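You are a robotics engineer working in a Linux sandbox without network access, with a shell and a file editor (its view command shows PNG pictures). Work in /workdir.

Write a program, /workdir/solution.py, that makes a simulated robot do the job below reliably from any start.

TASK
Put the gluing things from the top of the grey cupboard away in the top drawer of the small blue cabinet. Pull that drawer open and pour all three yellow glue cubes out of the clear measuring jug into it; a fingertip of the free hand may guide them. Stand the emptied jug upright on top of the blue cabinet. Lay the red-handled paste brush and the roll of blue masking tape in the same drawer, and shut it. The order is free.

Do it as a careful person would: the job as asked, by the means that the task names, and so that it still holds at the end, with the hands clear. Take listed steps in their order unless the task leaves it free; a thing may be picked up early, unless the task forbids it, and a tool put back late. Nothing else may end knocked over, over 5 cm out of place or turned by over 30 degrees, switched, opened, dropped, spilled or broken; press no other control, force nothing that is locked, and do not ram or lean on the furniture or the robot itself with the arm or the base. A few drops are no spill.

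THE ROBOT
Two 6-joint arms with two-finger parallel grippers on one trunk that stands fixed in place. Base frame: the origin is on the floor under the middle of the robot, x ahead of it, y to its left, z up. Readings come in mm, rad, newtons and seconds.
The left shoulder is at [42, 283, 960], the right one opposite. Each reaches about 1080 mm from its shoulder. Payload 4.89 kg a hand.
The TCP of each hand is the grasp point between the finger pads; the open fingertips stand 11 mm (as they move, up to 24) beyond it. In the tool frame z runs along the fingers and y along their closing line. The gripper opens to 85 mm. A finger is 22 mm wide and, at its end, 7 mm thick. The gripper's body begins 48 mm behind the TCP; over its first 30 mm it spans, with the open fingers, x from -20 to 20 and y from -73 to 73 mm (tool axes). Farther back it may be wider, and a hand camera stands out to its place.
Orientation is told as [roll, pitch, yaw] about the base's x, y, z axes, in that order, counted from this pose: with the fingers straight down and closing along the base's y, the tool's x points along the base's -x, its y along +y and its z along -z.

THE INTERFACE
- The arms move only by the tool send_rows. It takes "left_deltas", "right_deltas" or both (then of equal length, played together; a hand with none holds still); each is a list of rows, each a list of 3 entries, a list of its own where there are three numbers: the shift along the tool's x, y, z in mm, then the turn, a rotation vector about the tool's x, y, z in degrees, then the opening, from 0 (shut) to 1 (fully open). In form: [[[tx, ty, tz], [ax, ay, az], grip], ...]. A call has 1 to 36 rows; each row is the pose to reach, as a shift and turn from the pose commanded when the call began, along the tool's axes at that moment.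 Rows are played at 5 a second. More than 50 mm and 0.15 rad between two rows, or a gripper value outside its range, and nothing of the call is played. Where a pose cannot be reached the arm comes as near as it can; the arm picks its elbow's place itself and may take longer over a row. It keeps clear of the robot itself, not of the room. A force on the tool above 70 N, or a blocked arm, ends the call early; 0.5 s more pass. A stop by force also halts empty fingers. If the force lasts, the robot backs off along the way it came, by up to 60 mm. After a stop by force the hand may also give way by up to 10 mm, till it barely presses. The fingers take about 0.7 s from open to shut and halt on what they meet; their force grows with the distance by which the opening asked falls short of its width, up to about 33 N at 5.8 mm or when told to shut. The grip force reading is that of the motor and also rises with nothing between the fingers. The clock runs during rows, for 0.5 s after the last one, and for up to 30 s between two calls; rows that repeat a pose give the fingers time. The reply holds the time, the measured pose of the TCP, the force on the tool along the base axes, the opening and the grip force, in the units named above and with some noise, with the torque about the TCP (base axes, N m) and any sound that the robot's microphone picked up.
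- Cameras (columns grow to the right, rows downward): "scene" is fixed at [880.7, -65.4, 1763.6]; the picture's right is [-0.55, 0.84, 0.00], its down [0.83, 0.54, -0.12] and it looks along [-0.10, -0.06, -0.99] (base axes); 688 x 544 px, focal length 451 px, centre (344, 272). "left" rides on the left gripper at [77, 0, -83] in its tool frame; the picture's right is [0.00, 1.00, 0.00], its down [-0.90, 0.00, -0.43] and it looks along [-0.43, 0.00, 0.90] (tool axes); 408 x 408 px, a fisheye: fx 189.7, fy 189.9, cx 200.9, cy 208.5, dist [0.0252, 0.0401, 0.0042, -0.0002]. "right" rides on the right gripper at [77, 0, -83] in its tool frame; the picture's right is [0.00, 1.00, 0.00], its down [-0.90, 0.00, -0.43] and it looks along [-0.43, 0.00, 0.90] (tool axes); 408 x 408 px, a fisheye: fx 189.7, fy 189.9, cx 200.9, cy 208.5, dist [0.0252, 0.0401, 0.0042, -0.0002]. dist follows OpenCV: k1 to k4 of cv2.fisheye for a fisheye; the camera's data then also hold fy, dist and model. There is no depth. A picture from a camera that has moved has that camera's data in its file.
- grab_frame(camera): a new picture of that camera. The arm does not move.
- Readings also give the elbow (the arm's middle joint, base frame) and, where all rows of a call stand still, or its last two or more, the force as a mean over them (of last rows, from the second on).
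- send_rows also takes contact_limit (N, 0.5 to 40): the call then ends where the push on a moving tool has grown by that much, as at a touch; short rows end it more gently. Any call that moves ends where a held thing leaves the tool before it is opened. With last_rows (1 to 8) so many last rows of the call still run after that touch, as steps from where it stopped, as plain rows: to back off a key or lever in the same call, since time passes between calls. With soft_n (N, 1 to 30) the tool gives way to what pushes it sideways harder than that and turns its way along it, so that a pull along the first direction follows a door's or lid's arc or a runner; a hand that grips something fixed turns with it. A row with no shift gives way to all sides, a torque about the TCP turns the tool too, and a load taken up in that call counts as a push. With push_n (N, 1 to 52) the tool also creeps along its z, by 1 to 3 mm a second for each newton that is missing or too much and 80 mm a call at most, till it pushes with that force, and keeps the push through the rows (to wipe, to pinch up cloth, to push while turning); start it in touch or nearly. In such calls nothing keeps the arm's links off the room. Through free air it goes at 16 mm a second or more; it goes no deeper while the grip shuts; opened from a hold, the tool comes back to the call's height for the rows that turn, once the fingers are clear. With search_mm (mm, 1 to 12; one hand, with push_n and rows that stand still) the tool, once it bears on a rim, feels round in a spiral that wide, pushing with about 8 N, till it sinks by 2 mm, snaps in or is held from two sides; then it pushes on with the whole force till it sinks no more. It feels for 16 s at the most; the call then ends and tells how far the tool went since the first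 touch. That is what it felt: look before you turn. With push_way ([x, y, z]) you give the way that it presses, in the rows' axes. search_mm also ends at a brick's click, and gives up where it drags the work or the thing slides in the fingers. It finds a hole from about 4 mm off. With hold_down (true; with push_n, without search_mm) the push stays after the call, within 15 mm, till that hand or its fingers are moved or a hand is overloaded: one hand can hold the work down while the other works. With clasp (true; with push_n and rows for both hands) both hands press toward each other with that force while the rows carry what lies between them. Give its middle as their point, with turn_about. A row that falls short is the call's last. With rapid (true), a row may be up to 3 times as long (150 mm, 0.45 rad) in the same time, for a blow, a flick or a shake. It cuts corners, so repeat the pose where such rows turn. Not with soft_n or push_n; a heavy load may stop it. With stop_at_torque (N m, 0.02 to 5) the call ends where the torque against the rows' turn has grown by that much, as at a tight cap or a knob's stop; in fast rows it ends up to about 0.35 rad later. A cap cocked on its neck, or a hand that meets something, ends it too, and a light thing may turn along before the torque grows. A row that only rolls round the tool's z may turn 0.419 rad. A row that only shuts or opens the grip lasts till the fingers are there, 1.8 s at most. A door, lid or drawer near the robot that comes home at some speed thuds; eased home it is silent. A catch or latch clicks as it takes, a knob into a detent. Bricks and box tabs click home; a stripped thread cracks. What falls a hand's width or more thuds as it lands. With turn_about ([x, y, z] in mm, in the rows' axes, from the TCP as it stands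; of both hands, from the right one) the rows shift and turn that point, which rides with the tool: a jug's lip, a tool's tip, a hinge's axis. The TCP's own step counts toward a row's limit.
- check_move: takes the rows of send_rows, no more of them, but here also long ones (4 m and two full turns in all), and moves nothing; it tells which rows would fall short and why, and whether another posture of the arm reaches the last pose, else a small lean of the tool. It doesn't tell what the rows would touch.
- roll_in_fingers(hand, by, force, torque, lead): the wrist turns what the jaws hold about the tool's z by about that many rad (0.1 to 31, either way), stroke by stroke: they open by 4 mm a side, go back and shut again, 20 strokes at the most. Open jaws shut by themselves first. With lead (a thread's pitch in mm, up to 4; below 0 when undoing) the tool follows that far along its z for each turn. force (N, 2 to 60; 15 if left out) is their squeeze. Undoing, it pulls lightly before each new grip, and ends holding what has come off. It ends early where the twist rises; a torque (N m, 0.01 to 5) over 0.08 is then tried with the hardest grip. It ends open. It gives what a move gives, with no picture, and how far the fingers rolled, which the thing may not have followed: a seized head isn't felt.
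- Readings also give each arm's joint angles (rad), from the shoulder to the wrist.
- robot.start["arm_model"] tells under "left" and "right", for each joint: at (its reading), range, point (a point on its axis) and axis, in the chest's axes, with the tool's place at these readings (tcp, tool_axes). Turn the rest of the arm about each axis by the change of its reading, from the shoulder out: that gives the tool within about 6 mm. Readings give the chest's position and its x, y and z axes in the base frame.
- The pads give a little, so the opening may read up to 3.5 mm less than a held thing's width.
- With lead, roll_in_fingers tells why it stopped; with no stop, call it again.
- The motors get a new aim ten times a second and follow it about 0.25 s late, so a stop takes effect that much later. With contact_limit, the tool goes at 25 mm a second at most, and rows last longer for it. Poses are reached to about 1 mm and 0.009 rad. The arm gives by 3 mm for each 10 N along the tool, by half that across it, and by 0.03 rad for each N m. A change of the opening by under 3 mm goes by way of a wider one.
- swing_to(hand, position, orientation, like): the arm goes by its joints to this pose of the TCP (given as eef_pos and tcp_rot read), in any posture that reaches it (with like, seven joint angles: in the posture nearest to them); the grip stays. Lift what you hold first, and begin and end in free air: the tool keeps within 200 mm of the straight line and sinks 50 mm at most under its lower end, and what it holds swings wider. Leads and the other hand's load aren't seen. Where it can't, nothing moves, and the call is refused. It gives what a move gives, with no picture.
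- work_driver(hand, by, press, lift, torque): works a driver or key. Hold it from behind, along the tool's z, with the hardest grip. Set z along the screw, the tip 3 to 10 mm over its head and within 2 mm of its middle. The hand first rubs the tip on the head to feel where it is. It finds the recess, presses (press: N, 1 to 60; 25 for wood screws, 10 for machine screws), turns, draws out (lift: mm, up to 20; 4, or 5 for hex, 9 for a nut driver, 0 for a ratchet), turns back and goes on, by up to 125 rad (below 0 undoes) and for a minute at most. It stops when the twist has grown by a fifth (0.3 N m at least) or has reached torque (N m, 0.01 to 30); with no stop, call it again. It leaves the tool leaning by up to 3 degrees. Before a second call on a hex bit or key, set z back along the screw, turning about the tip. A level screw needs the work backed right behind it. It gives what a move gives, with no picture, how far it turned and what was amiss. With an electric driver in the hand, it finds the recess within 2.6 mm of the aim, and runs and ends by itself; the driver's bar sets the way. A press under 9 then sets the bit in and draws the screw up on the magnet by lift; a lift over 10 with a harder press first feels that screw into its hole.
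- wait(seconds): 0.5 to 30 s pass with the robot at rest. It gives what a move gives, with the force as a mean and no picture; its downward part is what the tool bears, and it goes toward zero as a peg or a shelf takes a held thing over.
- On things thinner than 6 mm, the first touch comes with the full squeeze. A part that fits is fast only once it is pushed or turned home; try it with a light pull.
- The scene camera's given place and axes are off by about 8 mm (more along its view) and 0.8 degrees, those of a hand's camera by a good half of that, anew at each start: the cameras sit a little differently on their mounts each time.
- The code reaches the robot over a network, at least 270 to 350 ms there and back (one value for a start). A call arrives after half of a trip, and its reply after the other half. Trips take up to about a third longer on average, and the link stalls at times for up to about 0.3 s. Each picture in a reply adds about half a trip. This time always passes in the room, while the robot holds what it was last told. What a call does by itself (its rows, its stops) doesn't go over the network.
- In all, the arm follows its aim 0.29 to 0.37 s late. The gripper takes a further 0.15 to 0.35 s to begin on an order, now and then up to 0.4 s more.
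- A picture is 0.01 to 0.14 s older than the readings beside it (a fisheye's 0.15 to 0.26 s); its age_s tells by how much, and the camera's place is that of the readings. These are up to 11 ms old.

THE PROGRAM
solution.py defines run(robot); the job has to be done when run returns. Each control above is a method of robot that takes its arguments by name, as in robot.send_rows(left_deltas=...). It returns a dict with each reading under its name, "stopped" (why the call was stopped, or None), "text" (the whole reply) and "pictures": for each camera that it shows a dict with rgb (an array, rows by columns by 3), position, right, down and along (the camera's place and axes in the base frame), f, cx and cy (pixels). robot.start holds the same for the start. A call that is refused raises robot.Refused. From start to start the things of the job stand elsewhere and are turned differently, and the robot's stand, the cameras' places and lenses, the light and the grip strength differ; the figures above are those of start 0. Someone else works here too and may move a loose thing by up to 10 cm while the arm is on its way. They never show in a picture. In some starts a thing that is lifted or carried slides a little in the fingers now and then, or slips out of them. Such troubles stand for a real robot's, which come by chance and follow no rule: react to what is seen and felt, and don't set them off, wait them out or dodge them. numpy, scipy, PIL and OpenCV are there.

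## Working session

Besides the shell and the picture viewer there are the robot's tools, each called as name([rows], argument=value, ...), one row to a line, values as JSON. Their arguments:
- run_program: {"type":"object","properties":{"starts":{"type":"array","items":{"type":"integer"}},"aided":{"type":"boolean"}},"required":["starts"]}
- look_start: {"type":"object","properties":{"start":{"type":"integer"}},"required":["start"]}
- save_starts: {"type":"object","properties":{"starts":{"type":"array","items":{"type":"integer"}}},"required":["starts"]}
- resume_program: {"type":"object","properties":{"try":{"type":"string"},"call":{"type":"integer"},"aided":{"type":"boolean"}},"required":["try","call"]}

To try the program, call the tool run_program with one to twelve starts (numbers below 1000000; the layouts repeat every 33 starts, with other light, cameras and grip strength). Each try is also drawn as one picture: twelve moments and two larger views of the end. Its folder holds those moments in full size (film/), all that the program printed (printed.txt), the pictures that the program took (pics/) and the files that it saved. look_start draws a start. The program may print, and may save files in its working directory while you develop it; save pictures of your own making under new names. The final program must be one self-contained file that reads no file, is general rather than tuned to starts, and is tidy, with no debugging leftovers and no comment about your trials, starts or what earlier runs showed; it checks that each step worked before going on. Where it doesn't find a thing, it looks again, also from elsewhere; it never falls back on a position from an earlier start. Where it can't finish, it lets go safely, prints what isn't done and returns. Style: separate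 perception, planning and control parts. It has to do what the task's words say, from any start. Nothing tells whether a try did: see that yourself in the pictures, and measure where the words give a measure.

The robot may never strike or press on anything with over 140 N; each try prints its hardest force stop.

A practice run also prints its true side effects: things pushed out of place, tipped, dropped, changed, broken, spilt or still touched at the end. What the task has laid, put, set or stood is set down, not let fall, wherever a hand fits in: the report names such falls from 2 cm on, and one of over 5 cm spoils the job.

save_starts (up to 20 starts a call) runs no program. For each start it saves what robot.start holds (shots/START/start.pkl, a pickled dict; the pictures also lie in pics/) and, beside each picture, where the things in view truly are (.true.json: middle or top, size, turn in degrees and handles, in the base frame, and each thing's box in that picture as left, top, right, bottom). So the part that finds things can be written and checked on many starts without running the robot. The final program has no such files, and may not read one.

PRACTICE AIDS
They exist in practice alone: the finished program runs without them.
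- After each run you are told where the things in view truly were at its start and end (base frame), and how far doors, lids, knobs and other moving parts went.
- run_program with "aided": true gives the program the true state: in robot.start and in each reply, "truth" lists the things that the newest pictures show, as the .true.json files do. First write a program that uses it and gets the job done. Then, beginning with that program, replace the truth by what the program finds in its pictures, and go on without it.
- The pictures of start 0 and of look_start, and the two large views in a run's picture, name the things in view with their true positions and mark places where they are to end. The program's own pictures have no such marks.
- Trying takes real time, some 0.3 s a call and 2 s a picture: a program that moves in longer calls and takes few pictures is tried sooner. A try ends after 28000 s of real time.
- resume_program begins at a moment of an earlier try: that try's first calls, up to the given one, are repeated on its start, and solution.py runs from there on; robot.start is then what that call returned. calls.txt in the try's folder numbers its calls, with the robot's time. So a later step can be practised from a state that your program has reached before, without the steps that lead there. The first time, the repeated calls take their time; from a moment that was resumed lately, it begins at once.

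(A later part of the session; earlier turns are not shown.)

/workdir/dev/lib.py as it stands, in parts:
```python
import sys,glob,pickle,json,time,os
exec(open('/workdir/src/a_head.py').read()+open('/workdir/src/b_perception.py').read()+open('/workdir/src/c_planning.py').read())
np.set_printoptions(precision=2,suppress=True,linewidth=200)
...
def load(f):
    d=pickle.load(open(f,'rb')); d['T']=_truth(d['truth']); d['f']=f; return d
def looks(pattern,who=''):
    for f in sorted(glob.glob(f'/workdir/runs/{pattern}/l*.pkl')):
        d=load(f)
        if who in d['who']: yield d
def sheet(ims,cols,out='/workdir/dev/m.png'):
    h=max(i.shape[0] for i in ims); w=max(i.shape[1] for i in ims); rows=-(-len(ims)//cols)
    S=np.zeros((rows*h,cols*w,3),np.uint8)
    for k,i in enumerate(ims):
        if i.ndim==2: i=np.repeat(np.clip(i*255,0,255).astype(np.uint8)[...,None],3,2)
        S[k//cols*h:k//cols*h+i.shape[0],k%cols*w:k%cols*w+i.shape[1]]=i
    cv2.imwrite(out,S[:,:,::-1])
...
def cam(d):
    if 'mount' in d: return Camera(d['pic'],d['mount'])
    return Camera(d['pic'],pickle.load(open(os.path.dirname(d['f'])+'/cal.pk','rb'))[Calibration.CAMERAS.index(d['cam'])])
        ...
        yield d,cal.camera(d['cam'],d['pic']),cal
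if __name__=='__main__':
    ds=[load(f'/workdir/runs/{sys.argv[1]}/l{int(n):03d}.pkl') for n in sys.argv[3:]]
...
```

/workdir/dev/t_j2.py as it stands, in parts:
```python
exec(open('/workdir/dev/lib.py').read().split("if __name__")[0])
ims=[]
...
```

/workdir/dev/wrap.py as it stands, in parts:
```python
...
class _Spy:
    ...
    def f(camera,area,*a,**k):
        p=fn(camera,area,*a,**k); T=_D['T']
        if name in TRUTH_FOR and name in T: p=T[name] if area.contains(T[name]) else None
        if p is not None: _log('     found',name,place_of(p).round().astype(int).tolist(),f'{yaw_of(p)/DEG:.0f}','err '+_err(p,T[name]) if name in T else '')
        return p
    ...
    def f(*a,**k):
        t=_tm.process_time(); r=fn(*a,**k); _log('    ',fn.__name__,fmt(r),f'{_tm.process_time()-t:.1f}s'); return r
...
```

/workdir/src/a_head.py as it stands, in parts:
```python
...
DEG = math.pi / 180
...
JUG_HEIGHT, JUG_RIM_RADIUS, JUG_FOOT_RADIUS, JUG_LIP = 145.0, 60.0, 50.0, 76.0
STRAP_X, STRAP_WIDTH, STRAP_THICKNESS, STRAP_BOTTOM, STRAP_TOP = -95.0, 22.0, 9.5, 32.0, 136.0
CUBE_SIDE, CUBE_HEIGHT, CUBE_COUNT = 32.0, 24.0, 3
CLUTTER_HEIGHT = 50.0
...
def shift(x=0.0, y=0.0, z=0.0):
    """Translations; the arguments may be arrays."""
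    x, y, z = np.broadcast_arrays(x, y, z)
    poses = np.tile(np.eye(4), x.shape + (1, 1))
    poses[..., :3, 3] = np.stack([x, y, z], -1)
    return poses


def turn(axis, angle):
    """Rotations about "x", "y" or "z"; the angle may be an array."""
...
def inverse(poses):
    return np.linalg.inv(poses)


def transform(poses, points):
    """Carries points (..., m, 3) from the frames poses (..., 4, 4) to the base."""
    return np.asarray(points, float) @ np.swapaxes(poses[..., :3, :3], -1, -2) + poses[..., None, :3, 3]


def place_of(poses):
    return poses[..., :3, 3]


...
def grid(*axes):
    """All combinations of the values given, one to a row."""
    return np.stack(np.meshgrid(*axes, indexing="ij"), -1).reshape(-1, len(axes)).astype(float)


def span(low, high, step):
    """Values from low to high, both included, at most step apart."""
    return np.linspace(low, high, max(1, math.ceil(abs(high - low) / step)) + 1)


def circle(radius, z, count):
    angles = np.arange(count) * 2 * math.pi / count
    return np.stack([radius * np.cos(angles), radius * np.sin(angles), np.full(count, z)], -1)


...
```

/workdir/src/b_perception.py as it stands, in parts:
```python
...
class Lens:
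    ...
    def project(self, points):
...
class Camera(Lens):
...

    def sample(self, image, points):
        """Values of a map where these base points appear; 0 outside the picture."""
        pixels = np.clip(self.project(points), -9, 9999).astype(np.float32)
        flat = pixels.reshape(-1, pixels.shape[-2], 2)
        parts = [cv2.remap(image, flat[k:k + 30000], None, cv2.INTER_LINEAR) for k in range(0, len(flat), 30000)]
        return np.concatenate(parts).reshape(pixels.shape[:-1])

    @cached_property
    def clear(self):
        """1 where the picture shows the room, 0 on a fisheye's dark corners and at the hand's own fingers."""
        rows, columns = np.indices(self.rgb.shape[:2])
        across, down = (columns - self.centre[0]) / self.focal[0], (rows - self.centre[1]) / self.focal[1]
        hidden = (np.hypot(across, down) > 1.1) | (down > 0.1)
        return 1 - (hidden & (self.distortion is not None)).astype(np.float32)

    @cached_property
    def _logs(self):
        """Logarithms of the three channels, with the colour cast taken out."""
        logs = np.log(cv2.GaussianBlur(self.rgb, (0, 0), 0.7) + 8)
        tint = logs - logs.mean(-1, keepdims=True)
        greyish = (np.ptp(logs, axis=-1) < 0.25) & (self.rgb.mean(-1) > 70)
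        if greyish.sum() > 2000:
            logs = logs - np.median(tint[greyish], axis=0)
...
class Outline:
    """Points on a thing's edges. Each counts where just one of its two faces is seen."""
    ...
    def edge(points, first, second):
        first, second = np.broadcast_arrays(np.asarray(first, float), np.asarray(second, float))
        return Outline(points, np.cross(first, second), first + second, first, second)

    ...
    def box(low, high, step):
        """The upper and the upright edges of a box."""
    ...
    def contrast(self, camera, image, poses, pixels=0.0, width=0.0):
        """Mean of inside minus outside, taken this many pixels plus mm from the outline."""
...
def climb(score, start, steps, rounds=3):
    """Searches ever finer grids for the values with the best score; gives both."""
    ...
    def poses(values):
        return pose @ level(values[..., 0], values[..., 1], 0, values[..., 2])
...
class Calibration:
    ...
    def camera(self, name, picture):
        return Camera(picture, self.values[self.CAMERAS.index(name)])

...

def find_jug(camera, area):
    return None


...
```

View /workdir/dev/m.png

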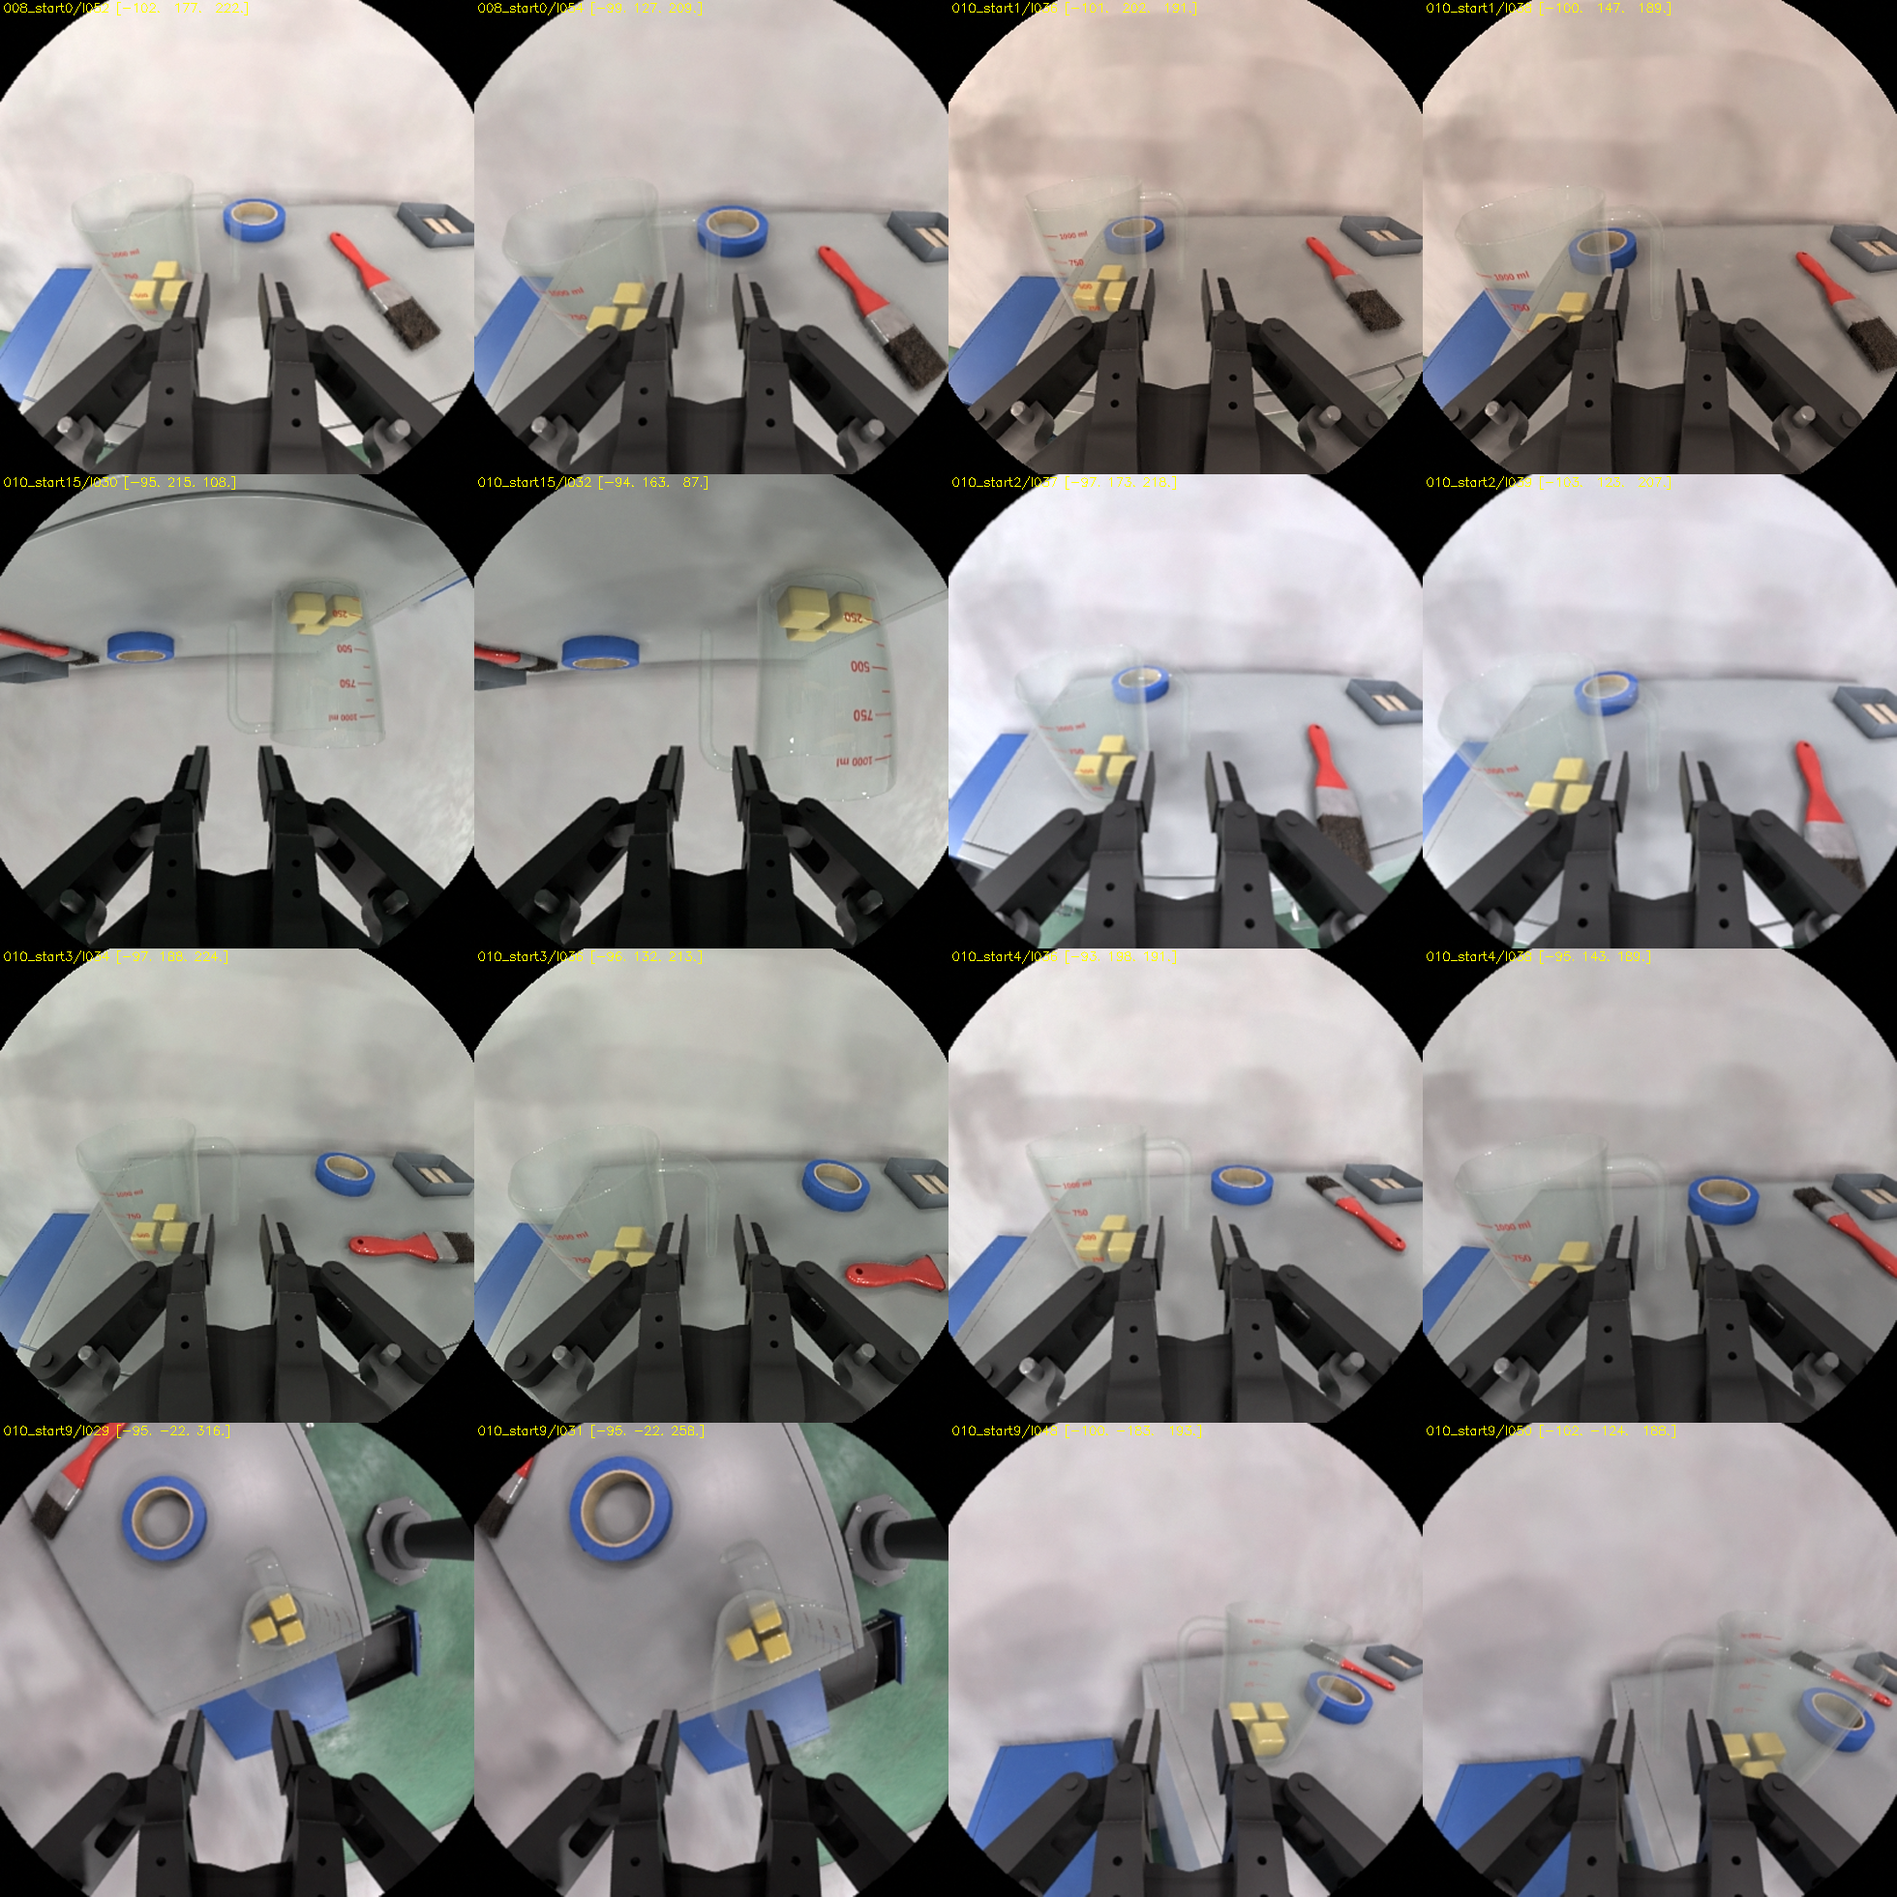

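```bash
cd /workdir; cat > dev/t_j3.py <<'E'
exec(open('/workdir/dev/lib.py').read().split("if __name__")[0])
def remap(c,P,gain=3):
    im=cv2.remap(c.rgb,c.project(P).astype(np.float32),None,cv2.INTER_CUBIC); m=np.median(im,axis=(0,1))
    return np.ascontiguousarray(np.clip((im-m)*gain+140,0,255).astype(np.uint8))
def ticks(im,xs,ys,fx,fy):
    for x in xs: cv2.line(im,(int(fx(x)),0),(int(fx(x)),6),(255,255,0)); cv2.putText(im,str(x),(int(fx(x))-10,18),0,0.35,(255,255,0),1)
    for y in ys: cv2.line(im,(0,int(fy(y))),(6,int(fy(y))),(255,255,0)); cv2.putText(im,str(y),(8,int(fy(y))+4),0,0.35,(255,255,0),1)
    return im
ims=[]
for f in('010_start15/l030','010_start15/l032','010_start1/l036','010_start4/l036'):
    d=load(f'/workdir/runs/{f}.pkl'); c=cam(d); J=d['T']['jug']
    z=np.arange(155,-5,-0.25); a=np.arange(30,150,0.25)*DEG; Z,A=np.meshgrid(z,a,indexing='ij'); R=50+10*Z/145
    ims.append(ticks(remap(c,transform(J,np.stack([R*np.cos(A),R*np.sin(A),Z],-1)),2),range(40,150,10),range(0,150,10),lambda x:(x-30)*4,lambda y:(155-y)*4))
for f in('010_start15/l030','010_start15/l032','010_start1/l038','010_start4/l038'):
    d=load(f'/workdir/runs/{f}.pkl'); c=cam(d); J=d['T']['jug']
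    z=np.arange(155,-5,-0.25); x=np.arange(-130,-10,0.25); Z,X=np.meshgrid(z,x,indexing='ij')
    ims.append(ticks(remap(c,transform(J,np.stack([X,0*X,Z],-1)),5),range(-120,-10,10),range(0,150,10),lambda x:(x+130)*4,lambda y:(155-y)*4))
for f in('010_start9/l029','010_start9/l031','010_start3/l036','008_start0/l054'):
    d=load(f'/workdir/runs/{f}.pkl'); c=cam(d); J=d['T']['jug']
    y=np.arange(80,-80,-1/3); x=np.arange(-80,80,1/3); Y,X=np.meshgrid(y,x,indexing='ij')
    ims.append(ticks(remap(c,transform(J,np.stack([X,Y,0*X+145],-1)),5),range(-60,80,20),range(-60,80,20),lambda x:(x+80)*3,lambda y:(80-y)*3))
    cv2.circle(ims[-1],(240,240),180,(0,255,0),1) if f[-1] in '16' else 0
sheet(ims,4)
E
python3 dev/t_j3.py
```

```text
(no output)
```

View /workdir/dev/m.png

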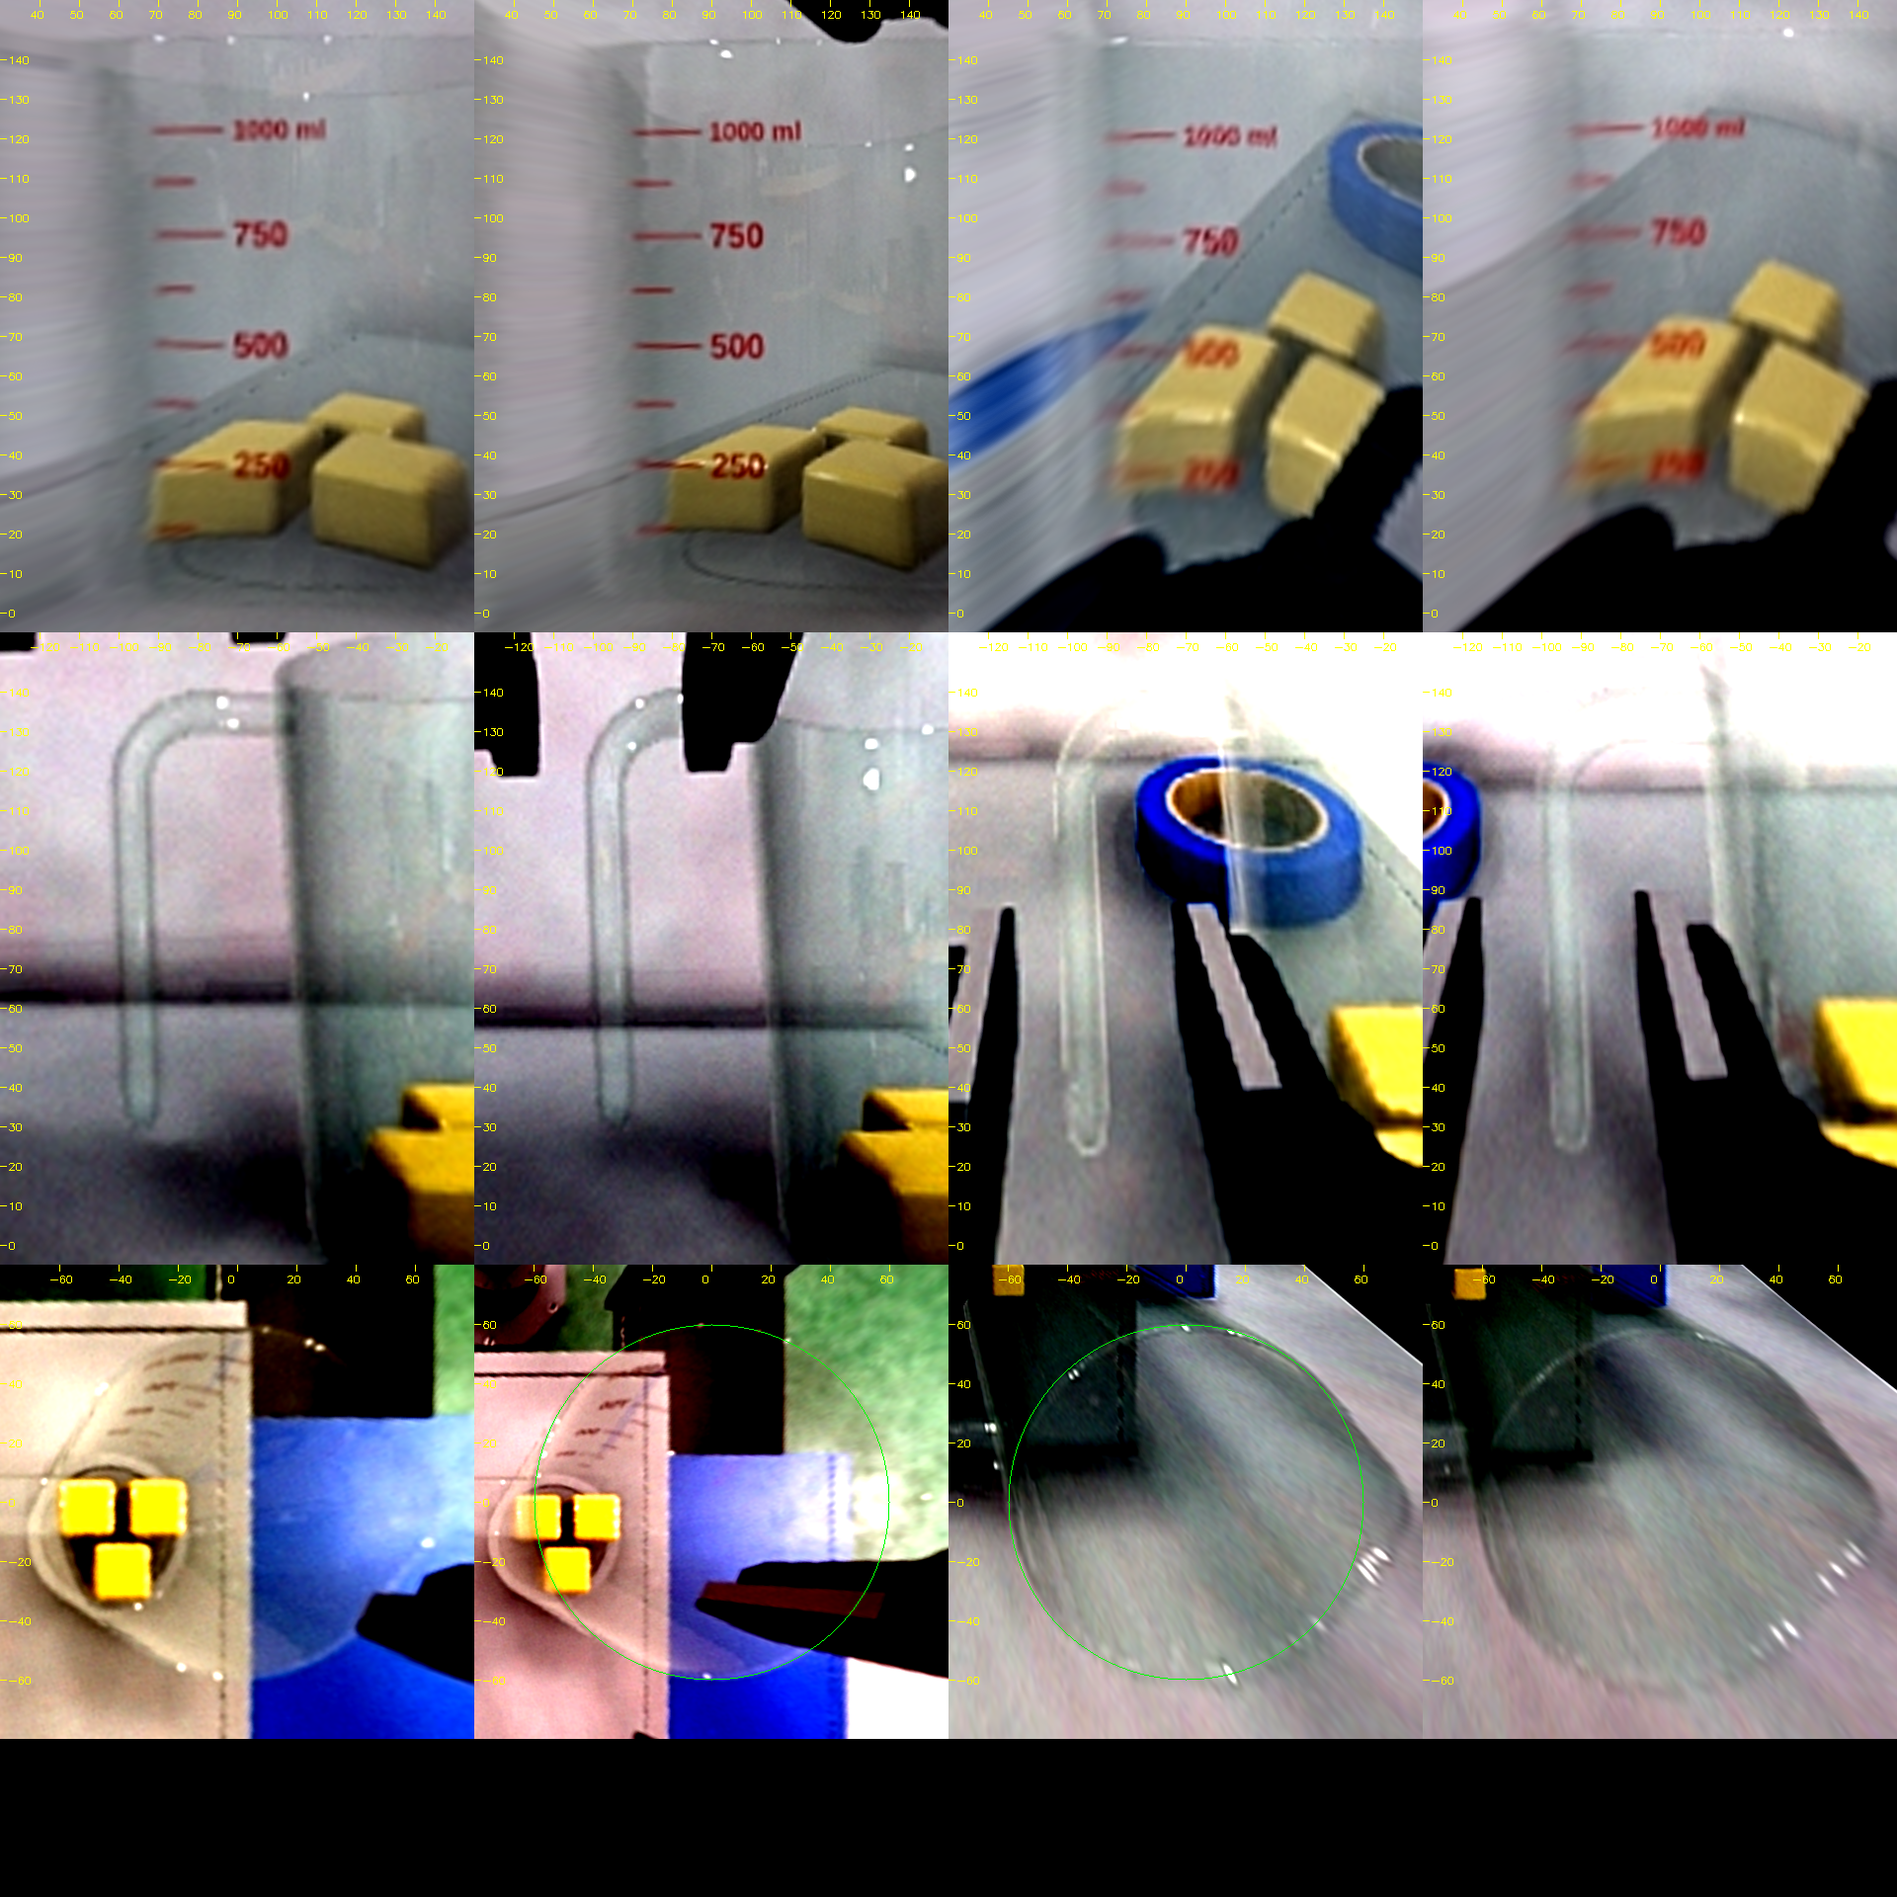

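```bash
cd /workdir; cat > dev/t_j4.py <<'E'
exec(open('/workdir/dev/lib.py').read().split("if __name__")[0])
ims=[]
for f in sys.argv[1:]:
    d=load(f'/workdir/runs/{f}.pkl'); c=cam(d); b=cv2.GaussianBlur(c.rgb,(0,0),1.0); r,g,bl=np.moveaxis(b,-1,0)
    m=g-(r+bl)/2; m=m-cv2.medianBlur(np.clip(m*4+128,0,255).astype(np.uint8),101)/4+32
    l=b.mean(-1); l=l-cv2.GaussianBlur(l,(0,0),4)
    ims+=[cv2.resize(x,None,fx=1.2,fy=1.2) for x in(0.5+m/14,0.5+l/12)]
sheet(ims,4)
E
python3 dev/t_j4.py 010_start2/l037 010_start3/l034 010_start1/l036 010_start9/l029 010_start9/l048 010_start4/l030 010_start2/l061 010_start4/l061
```

```text
(no output)
```

View /workdir/dev/m.png

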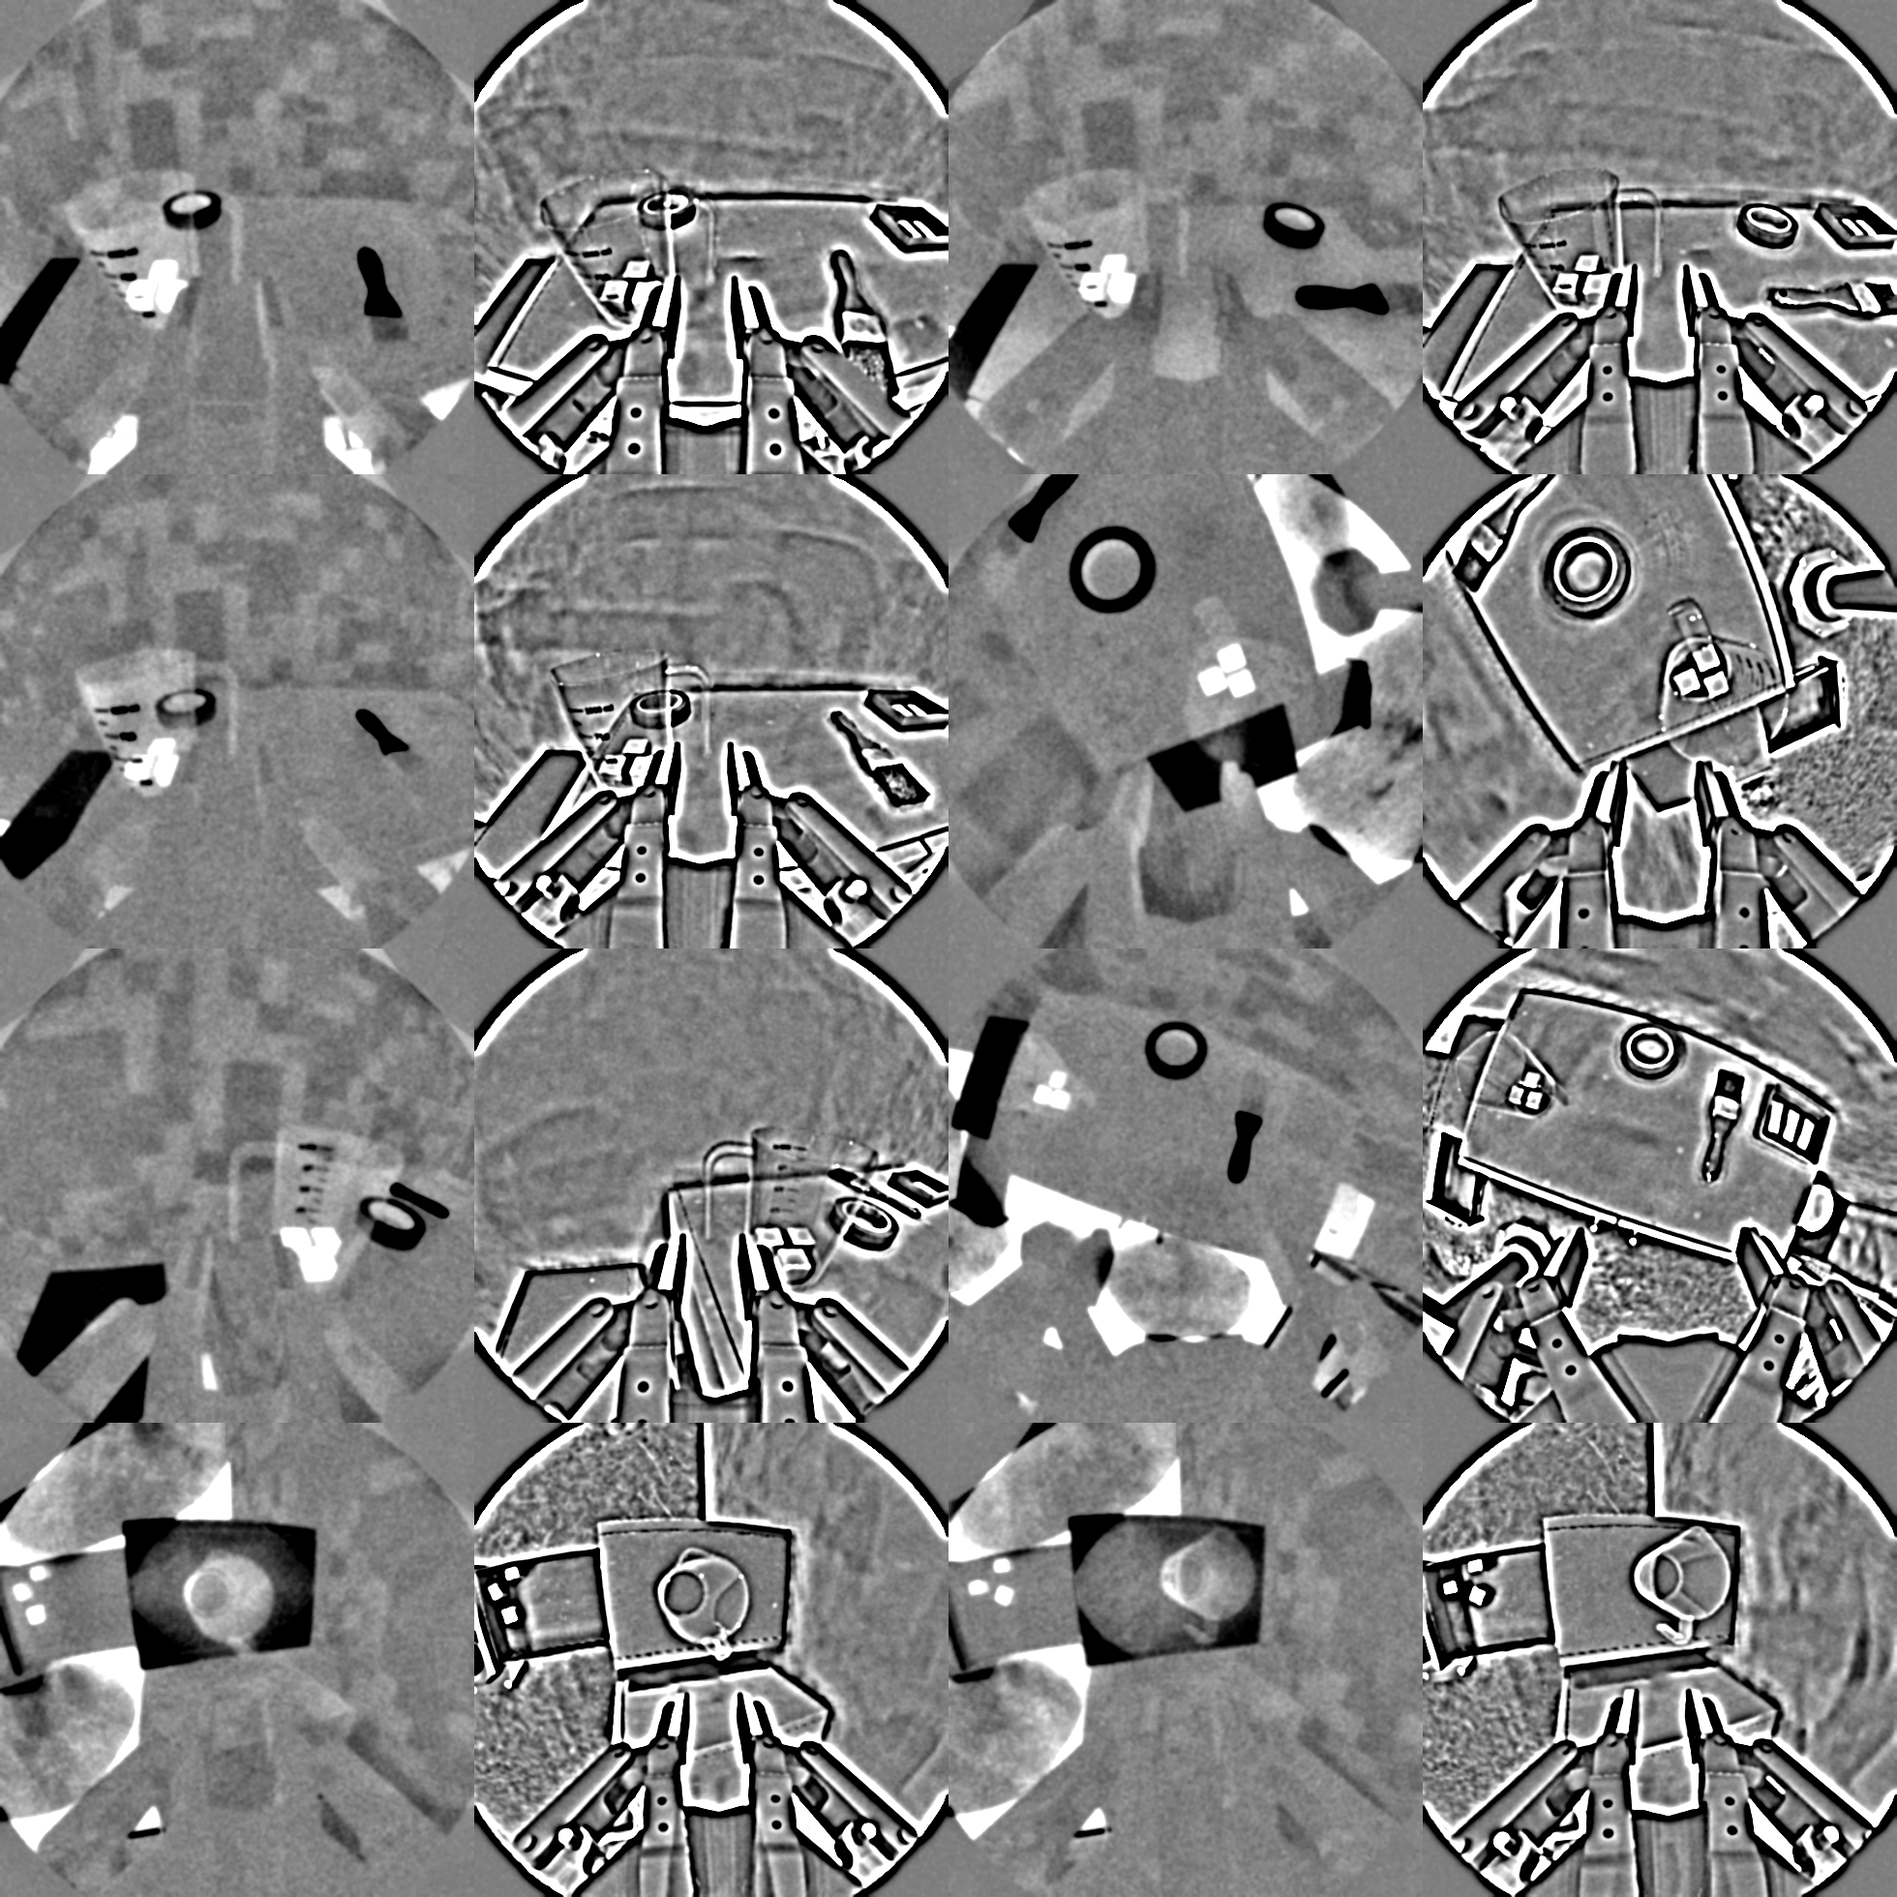

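```bash
cd /workdir; python3 - <<'E'
p='src/a_head.py'; s=open(p).read()
s=s.replace("""STRAP_X, STRAP_WIDTH, STRAP_THICKNESS, STRAP_BOTTOM, STRAP_TOP = -95.0, 22.0, 9.5, 32.0, 136.0
""","""STRAP_X, STRAP_WIDTH, STRAP_THICKNESS, STRAP_BOTTOM, STRAP_TOP = -95.5, 22.0, 9.5, 32.0, 139.0
# The jug's red scale: (height, first and last azimuth in degrees) of its strokes and figures.
JUG_SCALE = ((53, 70, 78), (67.5, 70, 103), (82, 70, 78), (95.5, 70, 103), (109, 70, 78), (122, 70, 112))
""")
open(p,'w').write(s)
p='src/b_perception.py'; s=open(p).read()
s=s.replace('''    @cached_property
    def darkness(self):''','''    @cached_property
    def tint(self):
        """Greenness, in steps of about what clear plastic adds to anything seen through it."""
        r, g, b = np.moveaxis(cv2.GaussianBlur(self.rgb, (0, 0), 0.9), -1, 0)
        return (g - (r + b) / 2) / 2

    @cached_property
    def darkness(self):''')
a=s.index('def find_jug')
s=s[:a]+'''def jug_wall(azimuths, heights):
    radii = np.interp(heights, (0, JUG_HEIGHT), (JUG_FOOT_RADIUS, JUG_RIM_RADIUS))
    return np.stack(np.broadcast_arrays(radii * np.cos(azimuths), radii * np.sin(azimuths), heights), -1)


def jug_outline():
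    """The round body of the jug."""
    facet, taper = 10 * DEG, (JUG_RIM_RADIUS - JUG_FOOT_RADIUS) / JUG_HEIGHT

    def normals(azimuths):
        return np.stack([np.cos(azimuths), np.sin(azimuths), np.full(len(azimuths), -taper)], -1)

    ring = np.arange(0, 2 * math.pi - 0.01, facet)
    azimuths, heights = grid(ring, span(20, 130, 19)).T
    return (Outline.edge(jug_wall(azimuths, heights), normals(azimuths - facet / 2), normals(azimuths + facet / 2))
            + Outline.edge(jug_wall(ring, JUG_HEIGHT), (0, 0, 1), normals(ring))
            + Outline.edge(jug_wall(ring[::2], 0), (0, 0, -1), normals(ring[::2])))


def jug_handle_outline():
    x, y = STRAP_THICKNESS / 2, STRAP_WIDTH / 2
    return (Outline.box((STRAP_X - x, -y, STRAP_BOTTOM), (STRAP_X + x, y, STRAP_TOP - 15), 8)
            + Outline.box((STRAP_X + 8, -y, STRAP_TOP - 2 * x), (-JUG_RIM_RADIUS - 3, y, STRAP_TOP), 8))


def scale_evidence(camera, poses):
    """How clearly the jug's red scale shows where it would be at these poses."""
    marks = np.concatenate([grid(span(first, last, 3.5) * DEG, [height]) for height, first, last in JUG_SCALE])
    below, on, above = (camera.sample(camera.tint, transform(poses, jug_wall(marks[:, 0], marks[:, 1] + rise)))
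                        for rise in (-7, 0, 7))
    return np.clip(np.minimum(below, above) - on, 0, 1.5).mean(-1)


def find_jug(cameras, area):
    return None


FINDERS = {"jug": lambda c, a: find_jug(c, a), "brush": find_brush, "tape": find_tape}
'''
open(p,'w').write(s)
E
cat > dev/t_j5.py <<'E'
exec(open('/workdir/dev/lib.py').read().split("if __name__")[0])
body,handle=jug_outline(),jug_handle_outline()
for d in looks(sys.argv[1],sys.argv[2]):
    if 'jug' not in d['T'] or d['cam']=='scene': continue
    c=cam(d); J=d['T']['jug']; v=place_of(inverse(J)@shift(*c.position))
    if np.linalg.norm(v)>float(sys.argv[3]): continue
    t=time.time(); xy=grid(span(-120,120,6),span(-120,120,6))+(2,3); sc=body.contrast(c,c.tint,J@shift(*xy.T),1.5,4)
    k=np.argmax(sc); far=np.linalg.norm(xy,axis=1)>25
    b,val=climb(lambda p:body.contrast(c,c.tint,J@shift(*p.T),2,1),xy[k],(3,3))
    yaws=np.arange(-180,180,2.); P=J@shift(*b)@turn('z',yaws*DEG); h=handle.contrast(c,c.tint,P,2,1); s=scale_evidence(c,P); o=abs(yaws)>20
    print(d['f'][14:-4].ljust(17),d['who'][:16].ljust(16),str(v.round()).ljust(20),f'body {sc[~far].max():.2f}/{sc[far].max():.2f} at',b.round(1),f'{val:.2f} | handle {h[~o].max():.2f}/{h[o].max():.2f} {yaws[h.argmax()]:.0f} | scale {s[~o].max():.2f}/{s[o].max():.2f} {yaws[s.argmax()]:.0f} | sum {(h+s)[~o].max():.2f}/{(h+s)[o].max():.2f} {yaws[(h+s).argmax()]:.0f}  {time.time()-t:.1f}s')
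E
python3 dev/t_j5.py '0[01][08]_*' track 380;python3 dev/t_j5.py '0[01][08]_*' survey_c 560
```

```text
008_start0/l052   look<_track<_tak [-102.  177.  222.]  body 0.72/0.74 at [ 19.4 -28.2] 0.65 | handle 0.21/0.45 170 | scale 0.64/0.40 -4 | sum 0.83/0.65 2  0.6s
008_start0/l054   look<_track<_tak [-99. 127. 209.]     body 0.70/0.54 at [10.5 -9. ] 0.62 | handle 0.12/0.45 70 | scale 0.32/0.32 24 | sum 0.43/0.53 70  0.6s
010_start1/l036   look<_track<_tak [-101.  202.  191.]  body 0.84/0.80 at [ 13.3 -12.6] 0.81 | handle 0.19/0.53 162 | scale 0.10/0.32 98 | sum 0.26/0.77 162  0.5s
010_start1/l038   look<_track<_tak [-100.  147.  189.]  body 0.75/0.61 at [ 2.  -8.4] 0.67 | handle 0.42/0.46 178 | scale 0.33/0.30 6 | sum 0.67/0.64 -8  0.5s
010_start15/l030  look<_track<_tak [-95. 215. 108.]     body 0.90/0.75 at [-2.7  0.5] 0.87 | handle 0.54/0.42 14 | scale 1.50/0.68 -4 | sum 2.03/1.02 -4  0.5s
010_start15/l032  look<_track<_tak [-94. 163.  87.]     body 0.71/0.65 at [ 0.8 -1.1] 0.75 | handle 0.68/0.53 4 | scale 1.50/0.54 0 | sum 2.13/0.85 0  0.5s
010_start2/l037   look<_track<_tak [-97. 173. 218.]     body 0.71/0.75 at [ 18.8 -25.3] 0.62 | handle 0.07/0.48 170 | scale 0.58/0.39 -4 | sum 0.56/0.59 -54  0.6s
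010_start2/l039   look<_track<_tak [-103.  123.  207.]  body 0.72/0.60 at [ 15.8 -11.3] 0.62 | handle 0.01/0.36 -180 | scale 0.21/0.27 -58 | sum 0.19/0.43 -48  0.6s
010_start3/l034   look<_track<_tak [-97. 188. 224.]     body 0.75/0.66 at [2.5 0.2] 0.68 | handle 0.47/0.44 2 | scale 1.25/0.52 0 | sum 1.72/0.65 0  0.6s
010_start3/l036   look<_track<_tak [-96. 132. 213.]     body 0.66/0.55 at [ 4.9 -5.9] 0.65 | handle 0.31/0.45 178 | scale 0.26/0.22 8 | sum 0.48/0.47 -6  0.6s
010_start4/l036   look<_track<_tak [-93. 198. 191.]     body 0.89/0.85 at [ 17.5 -16.7] 0.90 | handle 0.18/0.43 76 | scale 0.33/0.35 -138 | sum 0.44/0.51 24  0.6s
010_start4/l038   look<_track<_tak [-95. 143. 189.]     body 0.71/0.62 at [  9. -12.] 0.62 | handle -0.06/0.51 176 | scale 0.25/0.33 -38 | sum 0.16/0.55 176  0.6s
010_start9/l029   look<_track<_tak [-95. -22. 316.]     body 0.53/0.52 at [0.2 1.2] 0.59 | handle 0.62/0.43 0 | scale 0.11/0.07 2 | sum 0.72/0.44 0  0.5s
010_start9/l031   look<_track<_tak [-95. -22. 258.]     body 0.33/0.36 at [-72.  -50.5] 0.37 | handle 0.26/0.43 -140 | scale 0.07/0.09 -48 | sum 0.28/0.47 -142  0.6s
010_start9/l048   look<_track<_tak [-100. -183.  193.]  body 0.83/0.77 at [0.2 1.1] 0.79 | handle 0.57/0.40 -2 | scale 1.22/0.59 2 | sum 1.69/0.80 2  0.5s
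010_start9/l050   look<_track<_tak [-102. -124.  188.]  body 0.75/0.57 at [0.2 0. ] 0.73 | handle 0.52/0.58 -178 | scale 1.32/0.60 2 | sum 1.77/0.78 2  0.6s
008_start0/l046   look<survey_cupb [-264.   42.  420.]  body 0.93/0.52 at [ 1.5 -3. ] 0.91 | handle 0.36/0.23 -18 | scale 0.04/0.05 50 | sum 0.38/0.24 -18  0.6s
008_start0/l074   look<survey_cabi [ 59. 107. 422.]     body 0.78/0.31 at [ 2.  -1.2] 0.78 | handle 0.36/0.32 -4 | scale 0.00/0.02 82 | sum 0.36/0.33 -4  0.6s
010_start1/l030   look<survey_cupb [-325.   10.  423.]  body 0.28/0.49 at [-102.   -15.5] 0.45 | handle 0.09/0.45 134 | scale 0.02/0.09 -64 | sum 0.11/0.47 134  0.6s
010_start1/l059   look<survey_cabi [-20. 151. 426.]     body 0.99/0.36 at [2.  2.3] 0.98 | handle 0.41/0.18 0 | scale 0.01/0.03 170 | sum 0.42/0.19 0  0.6s
010_start15/l023  look<survey_cupb [-293.   21.  408.]  body 0.38/0.46 at [-80.8 -39. ] 0.43 | handle 0.06/0.64 172 | scale 0.09/0.15 -28 | sum 0.15/0.66 172  0.6s
010_start15/l046  look<survey_cabi [-74. 121. 419.]     body 0.99/0.41 at [2.5 1.2] 0.97 | handle 0.50/0.25 4 | scale 0.01/0.04 -180 | sum 0.51/0.25 4  0.7s
010_start2/l031   look<survey_cupb [-231.    8.  409.]  body 0.92/0.55 at [ 6.2 -0.5] 0.89 | handle 0.24/0.22 -6 | scale 0.05/0.10 98 | sum 0.26/0.25 -6  0.6s
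010_start2/l061   look<survey_cabi [ 61.  79. 422.]     body 0.98/0.38 at [-1.   1.7] 1.00 | handle 0.47/0.33 0 | scale 0.01/0.01 108 | sum 0.48/0.35 2  0.6s
010_start3/l028   look<survey_cupb [-256.   62.  426.]  body 0.84/0.52 at [ 3.8 -2.3] 0.84 | handle 0.58/0.28 0 | scale 0.02/0.05 48 | sum 0.60/0.30 0  0.6s
010_start3/l058   look<survey_cabi [ 67. 112. 428.]     body 0.84/0.43 at [5.  3.5] 0.94 | handle 0.41/0.31 0 | scale 0.01/0.03 160 | sum 0.42/0.32 0  0.6s
010_start4/l030   look<survey_cupb [-253.   55.  419.]  body 0.87/0.56 at [ 5.5 -1. ] 0.88 | handle 0.49/0.30 2 | scale 0.03/0.05 50 | sum 0.51/0.32 2  0.6s
010_start4/l061   look<survey_cabi [-12. 145. 419.]     body 0.95/0.44 at [2.7 2.3] 0.92 | handle 0.62/0.28 0 | scale 0.02/0.03 160 | sum 0.64/0.29 0  0.6s
010_start9/l026   look<survey_cupb [-316.   11.  406.]  body 0.46/0.56 at [-102.3  -29. ] 0.53 | handle 0.34/0.65 170 | scale 0.09/0.10 -44 | sum 0.36/0.67 170  0.6s
010_start9/l042   look<survey_cupb [299.  10. 404.]     body 0.41/0.53 at [ 92.7 -30.7] 0.46 | handle 0.50/0.63 -26 | scale 0.04/0.11 44 | sum 0.53/0.65 -26  0.6s
010_start9/l066   look<survey_cabi [ -71. -117.  405.]  body 0.95/0.47 at [3.2 3.7] 0.93 | handle 0.51/0.28 0 | scale 0.30/0.29 6 | sum 0.79/0.39 0  0.6s
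```

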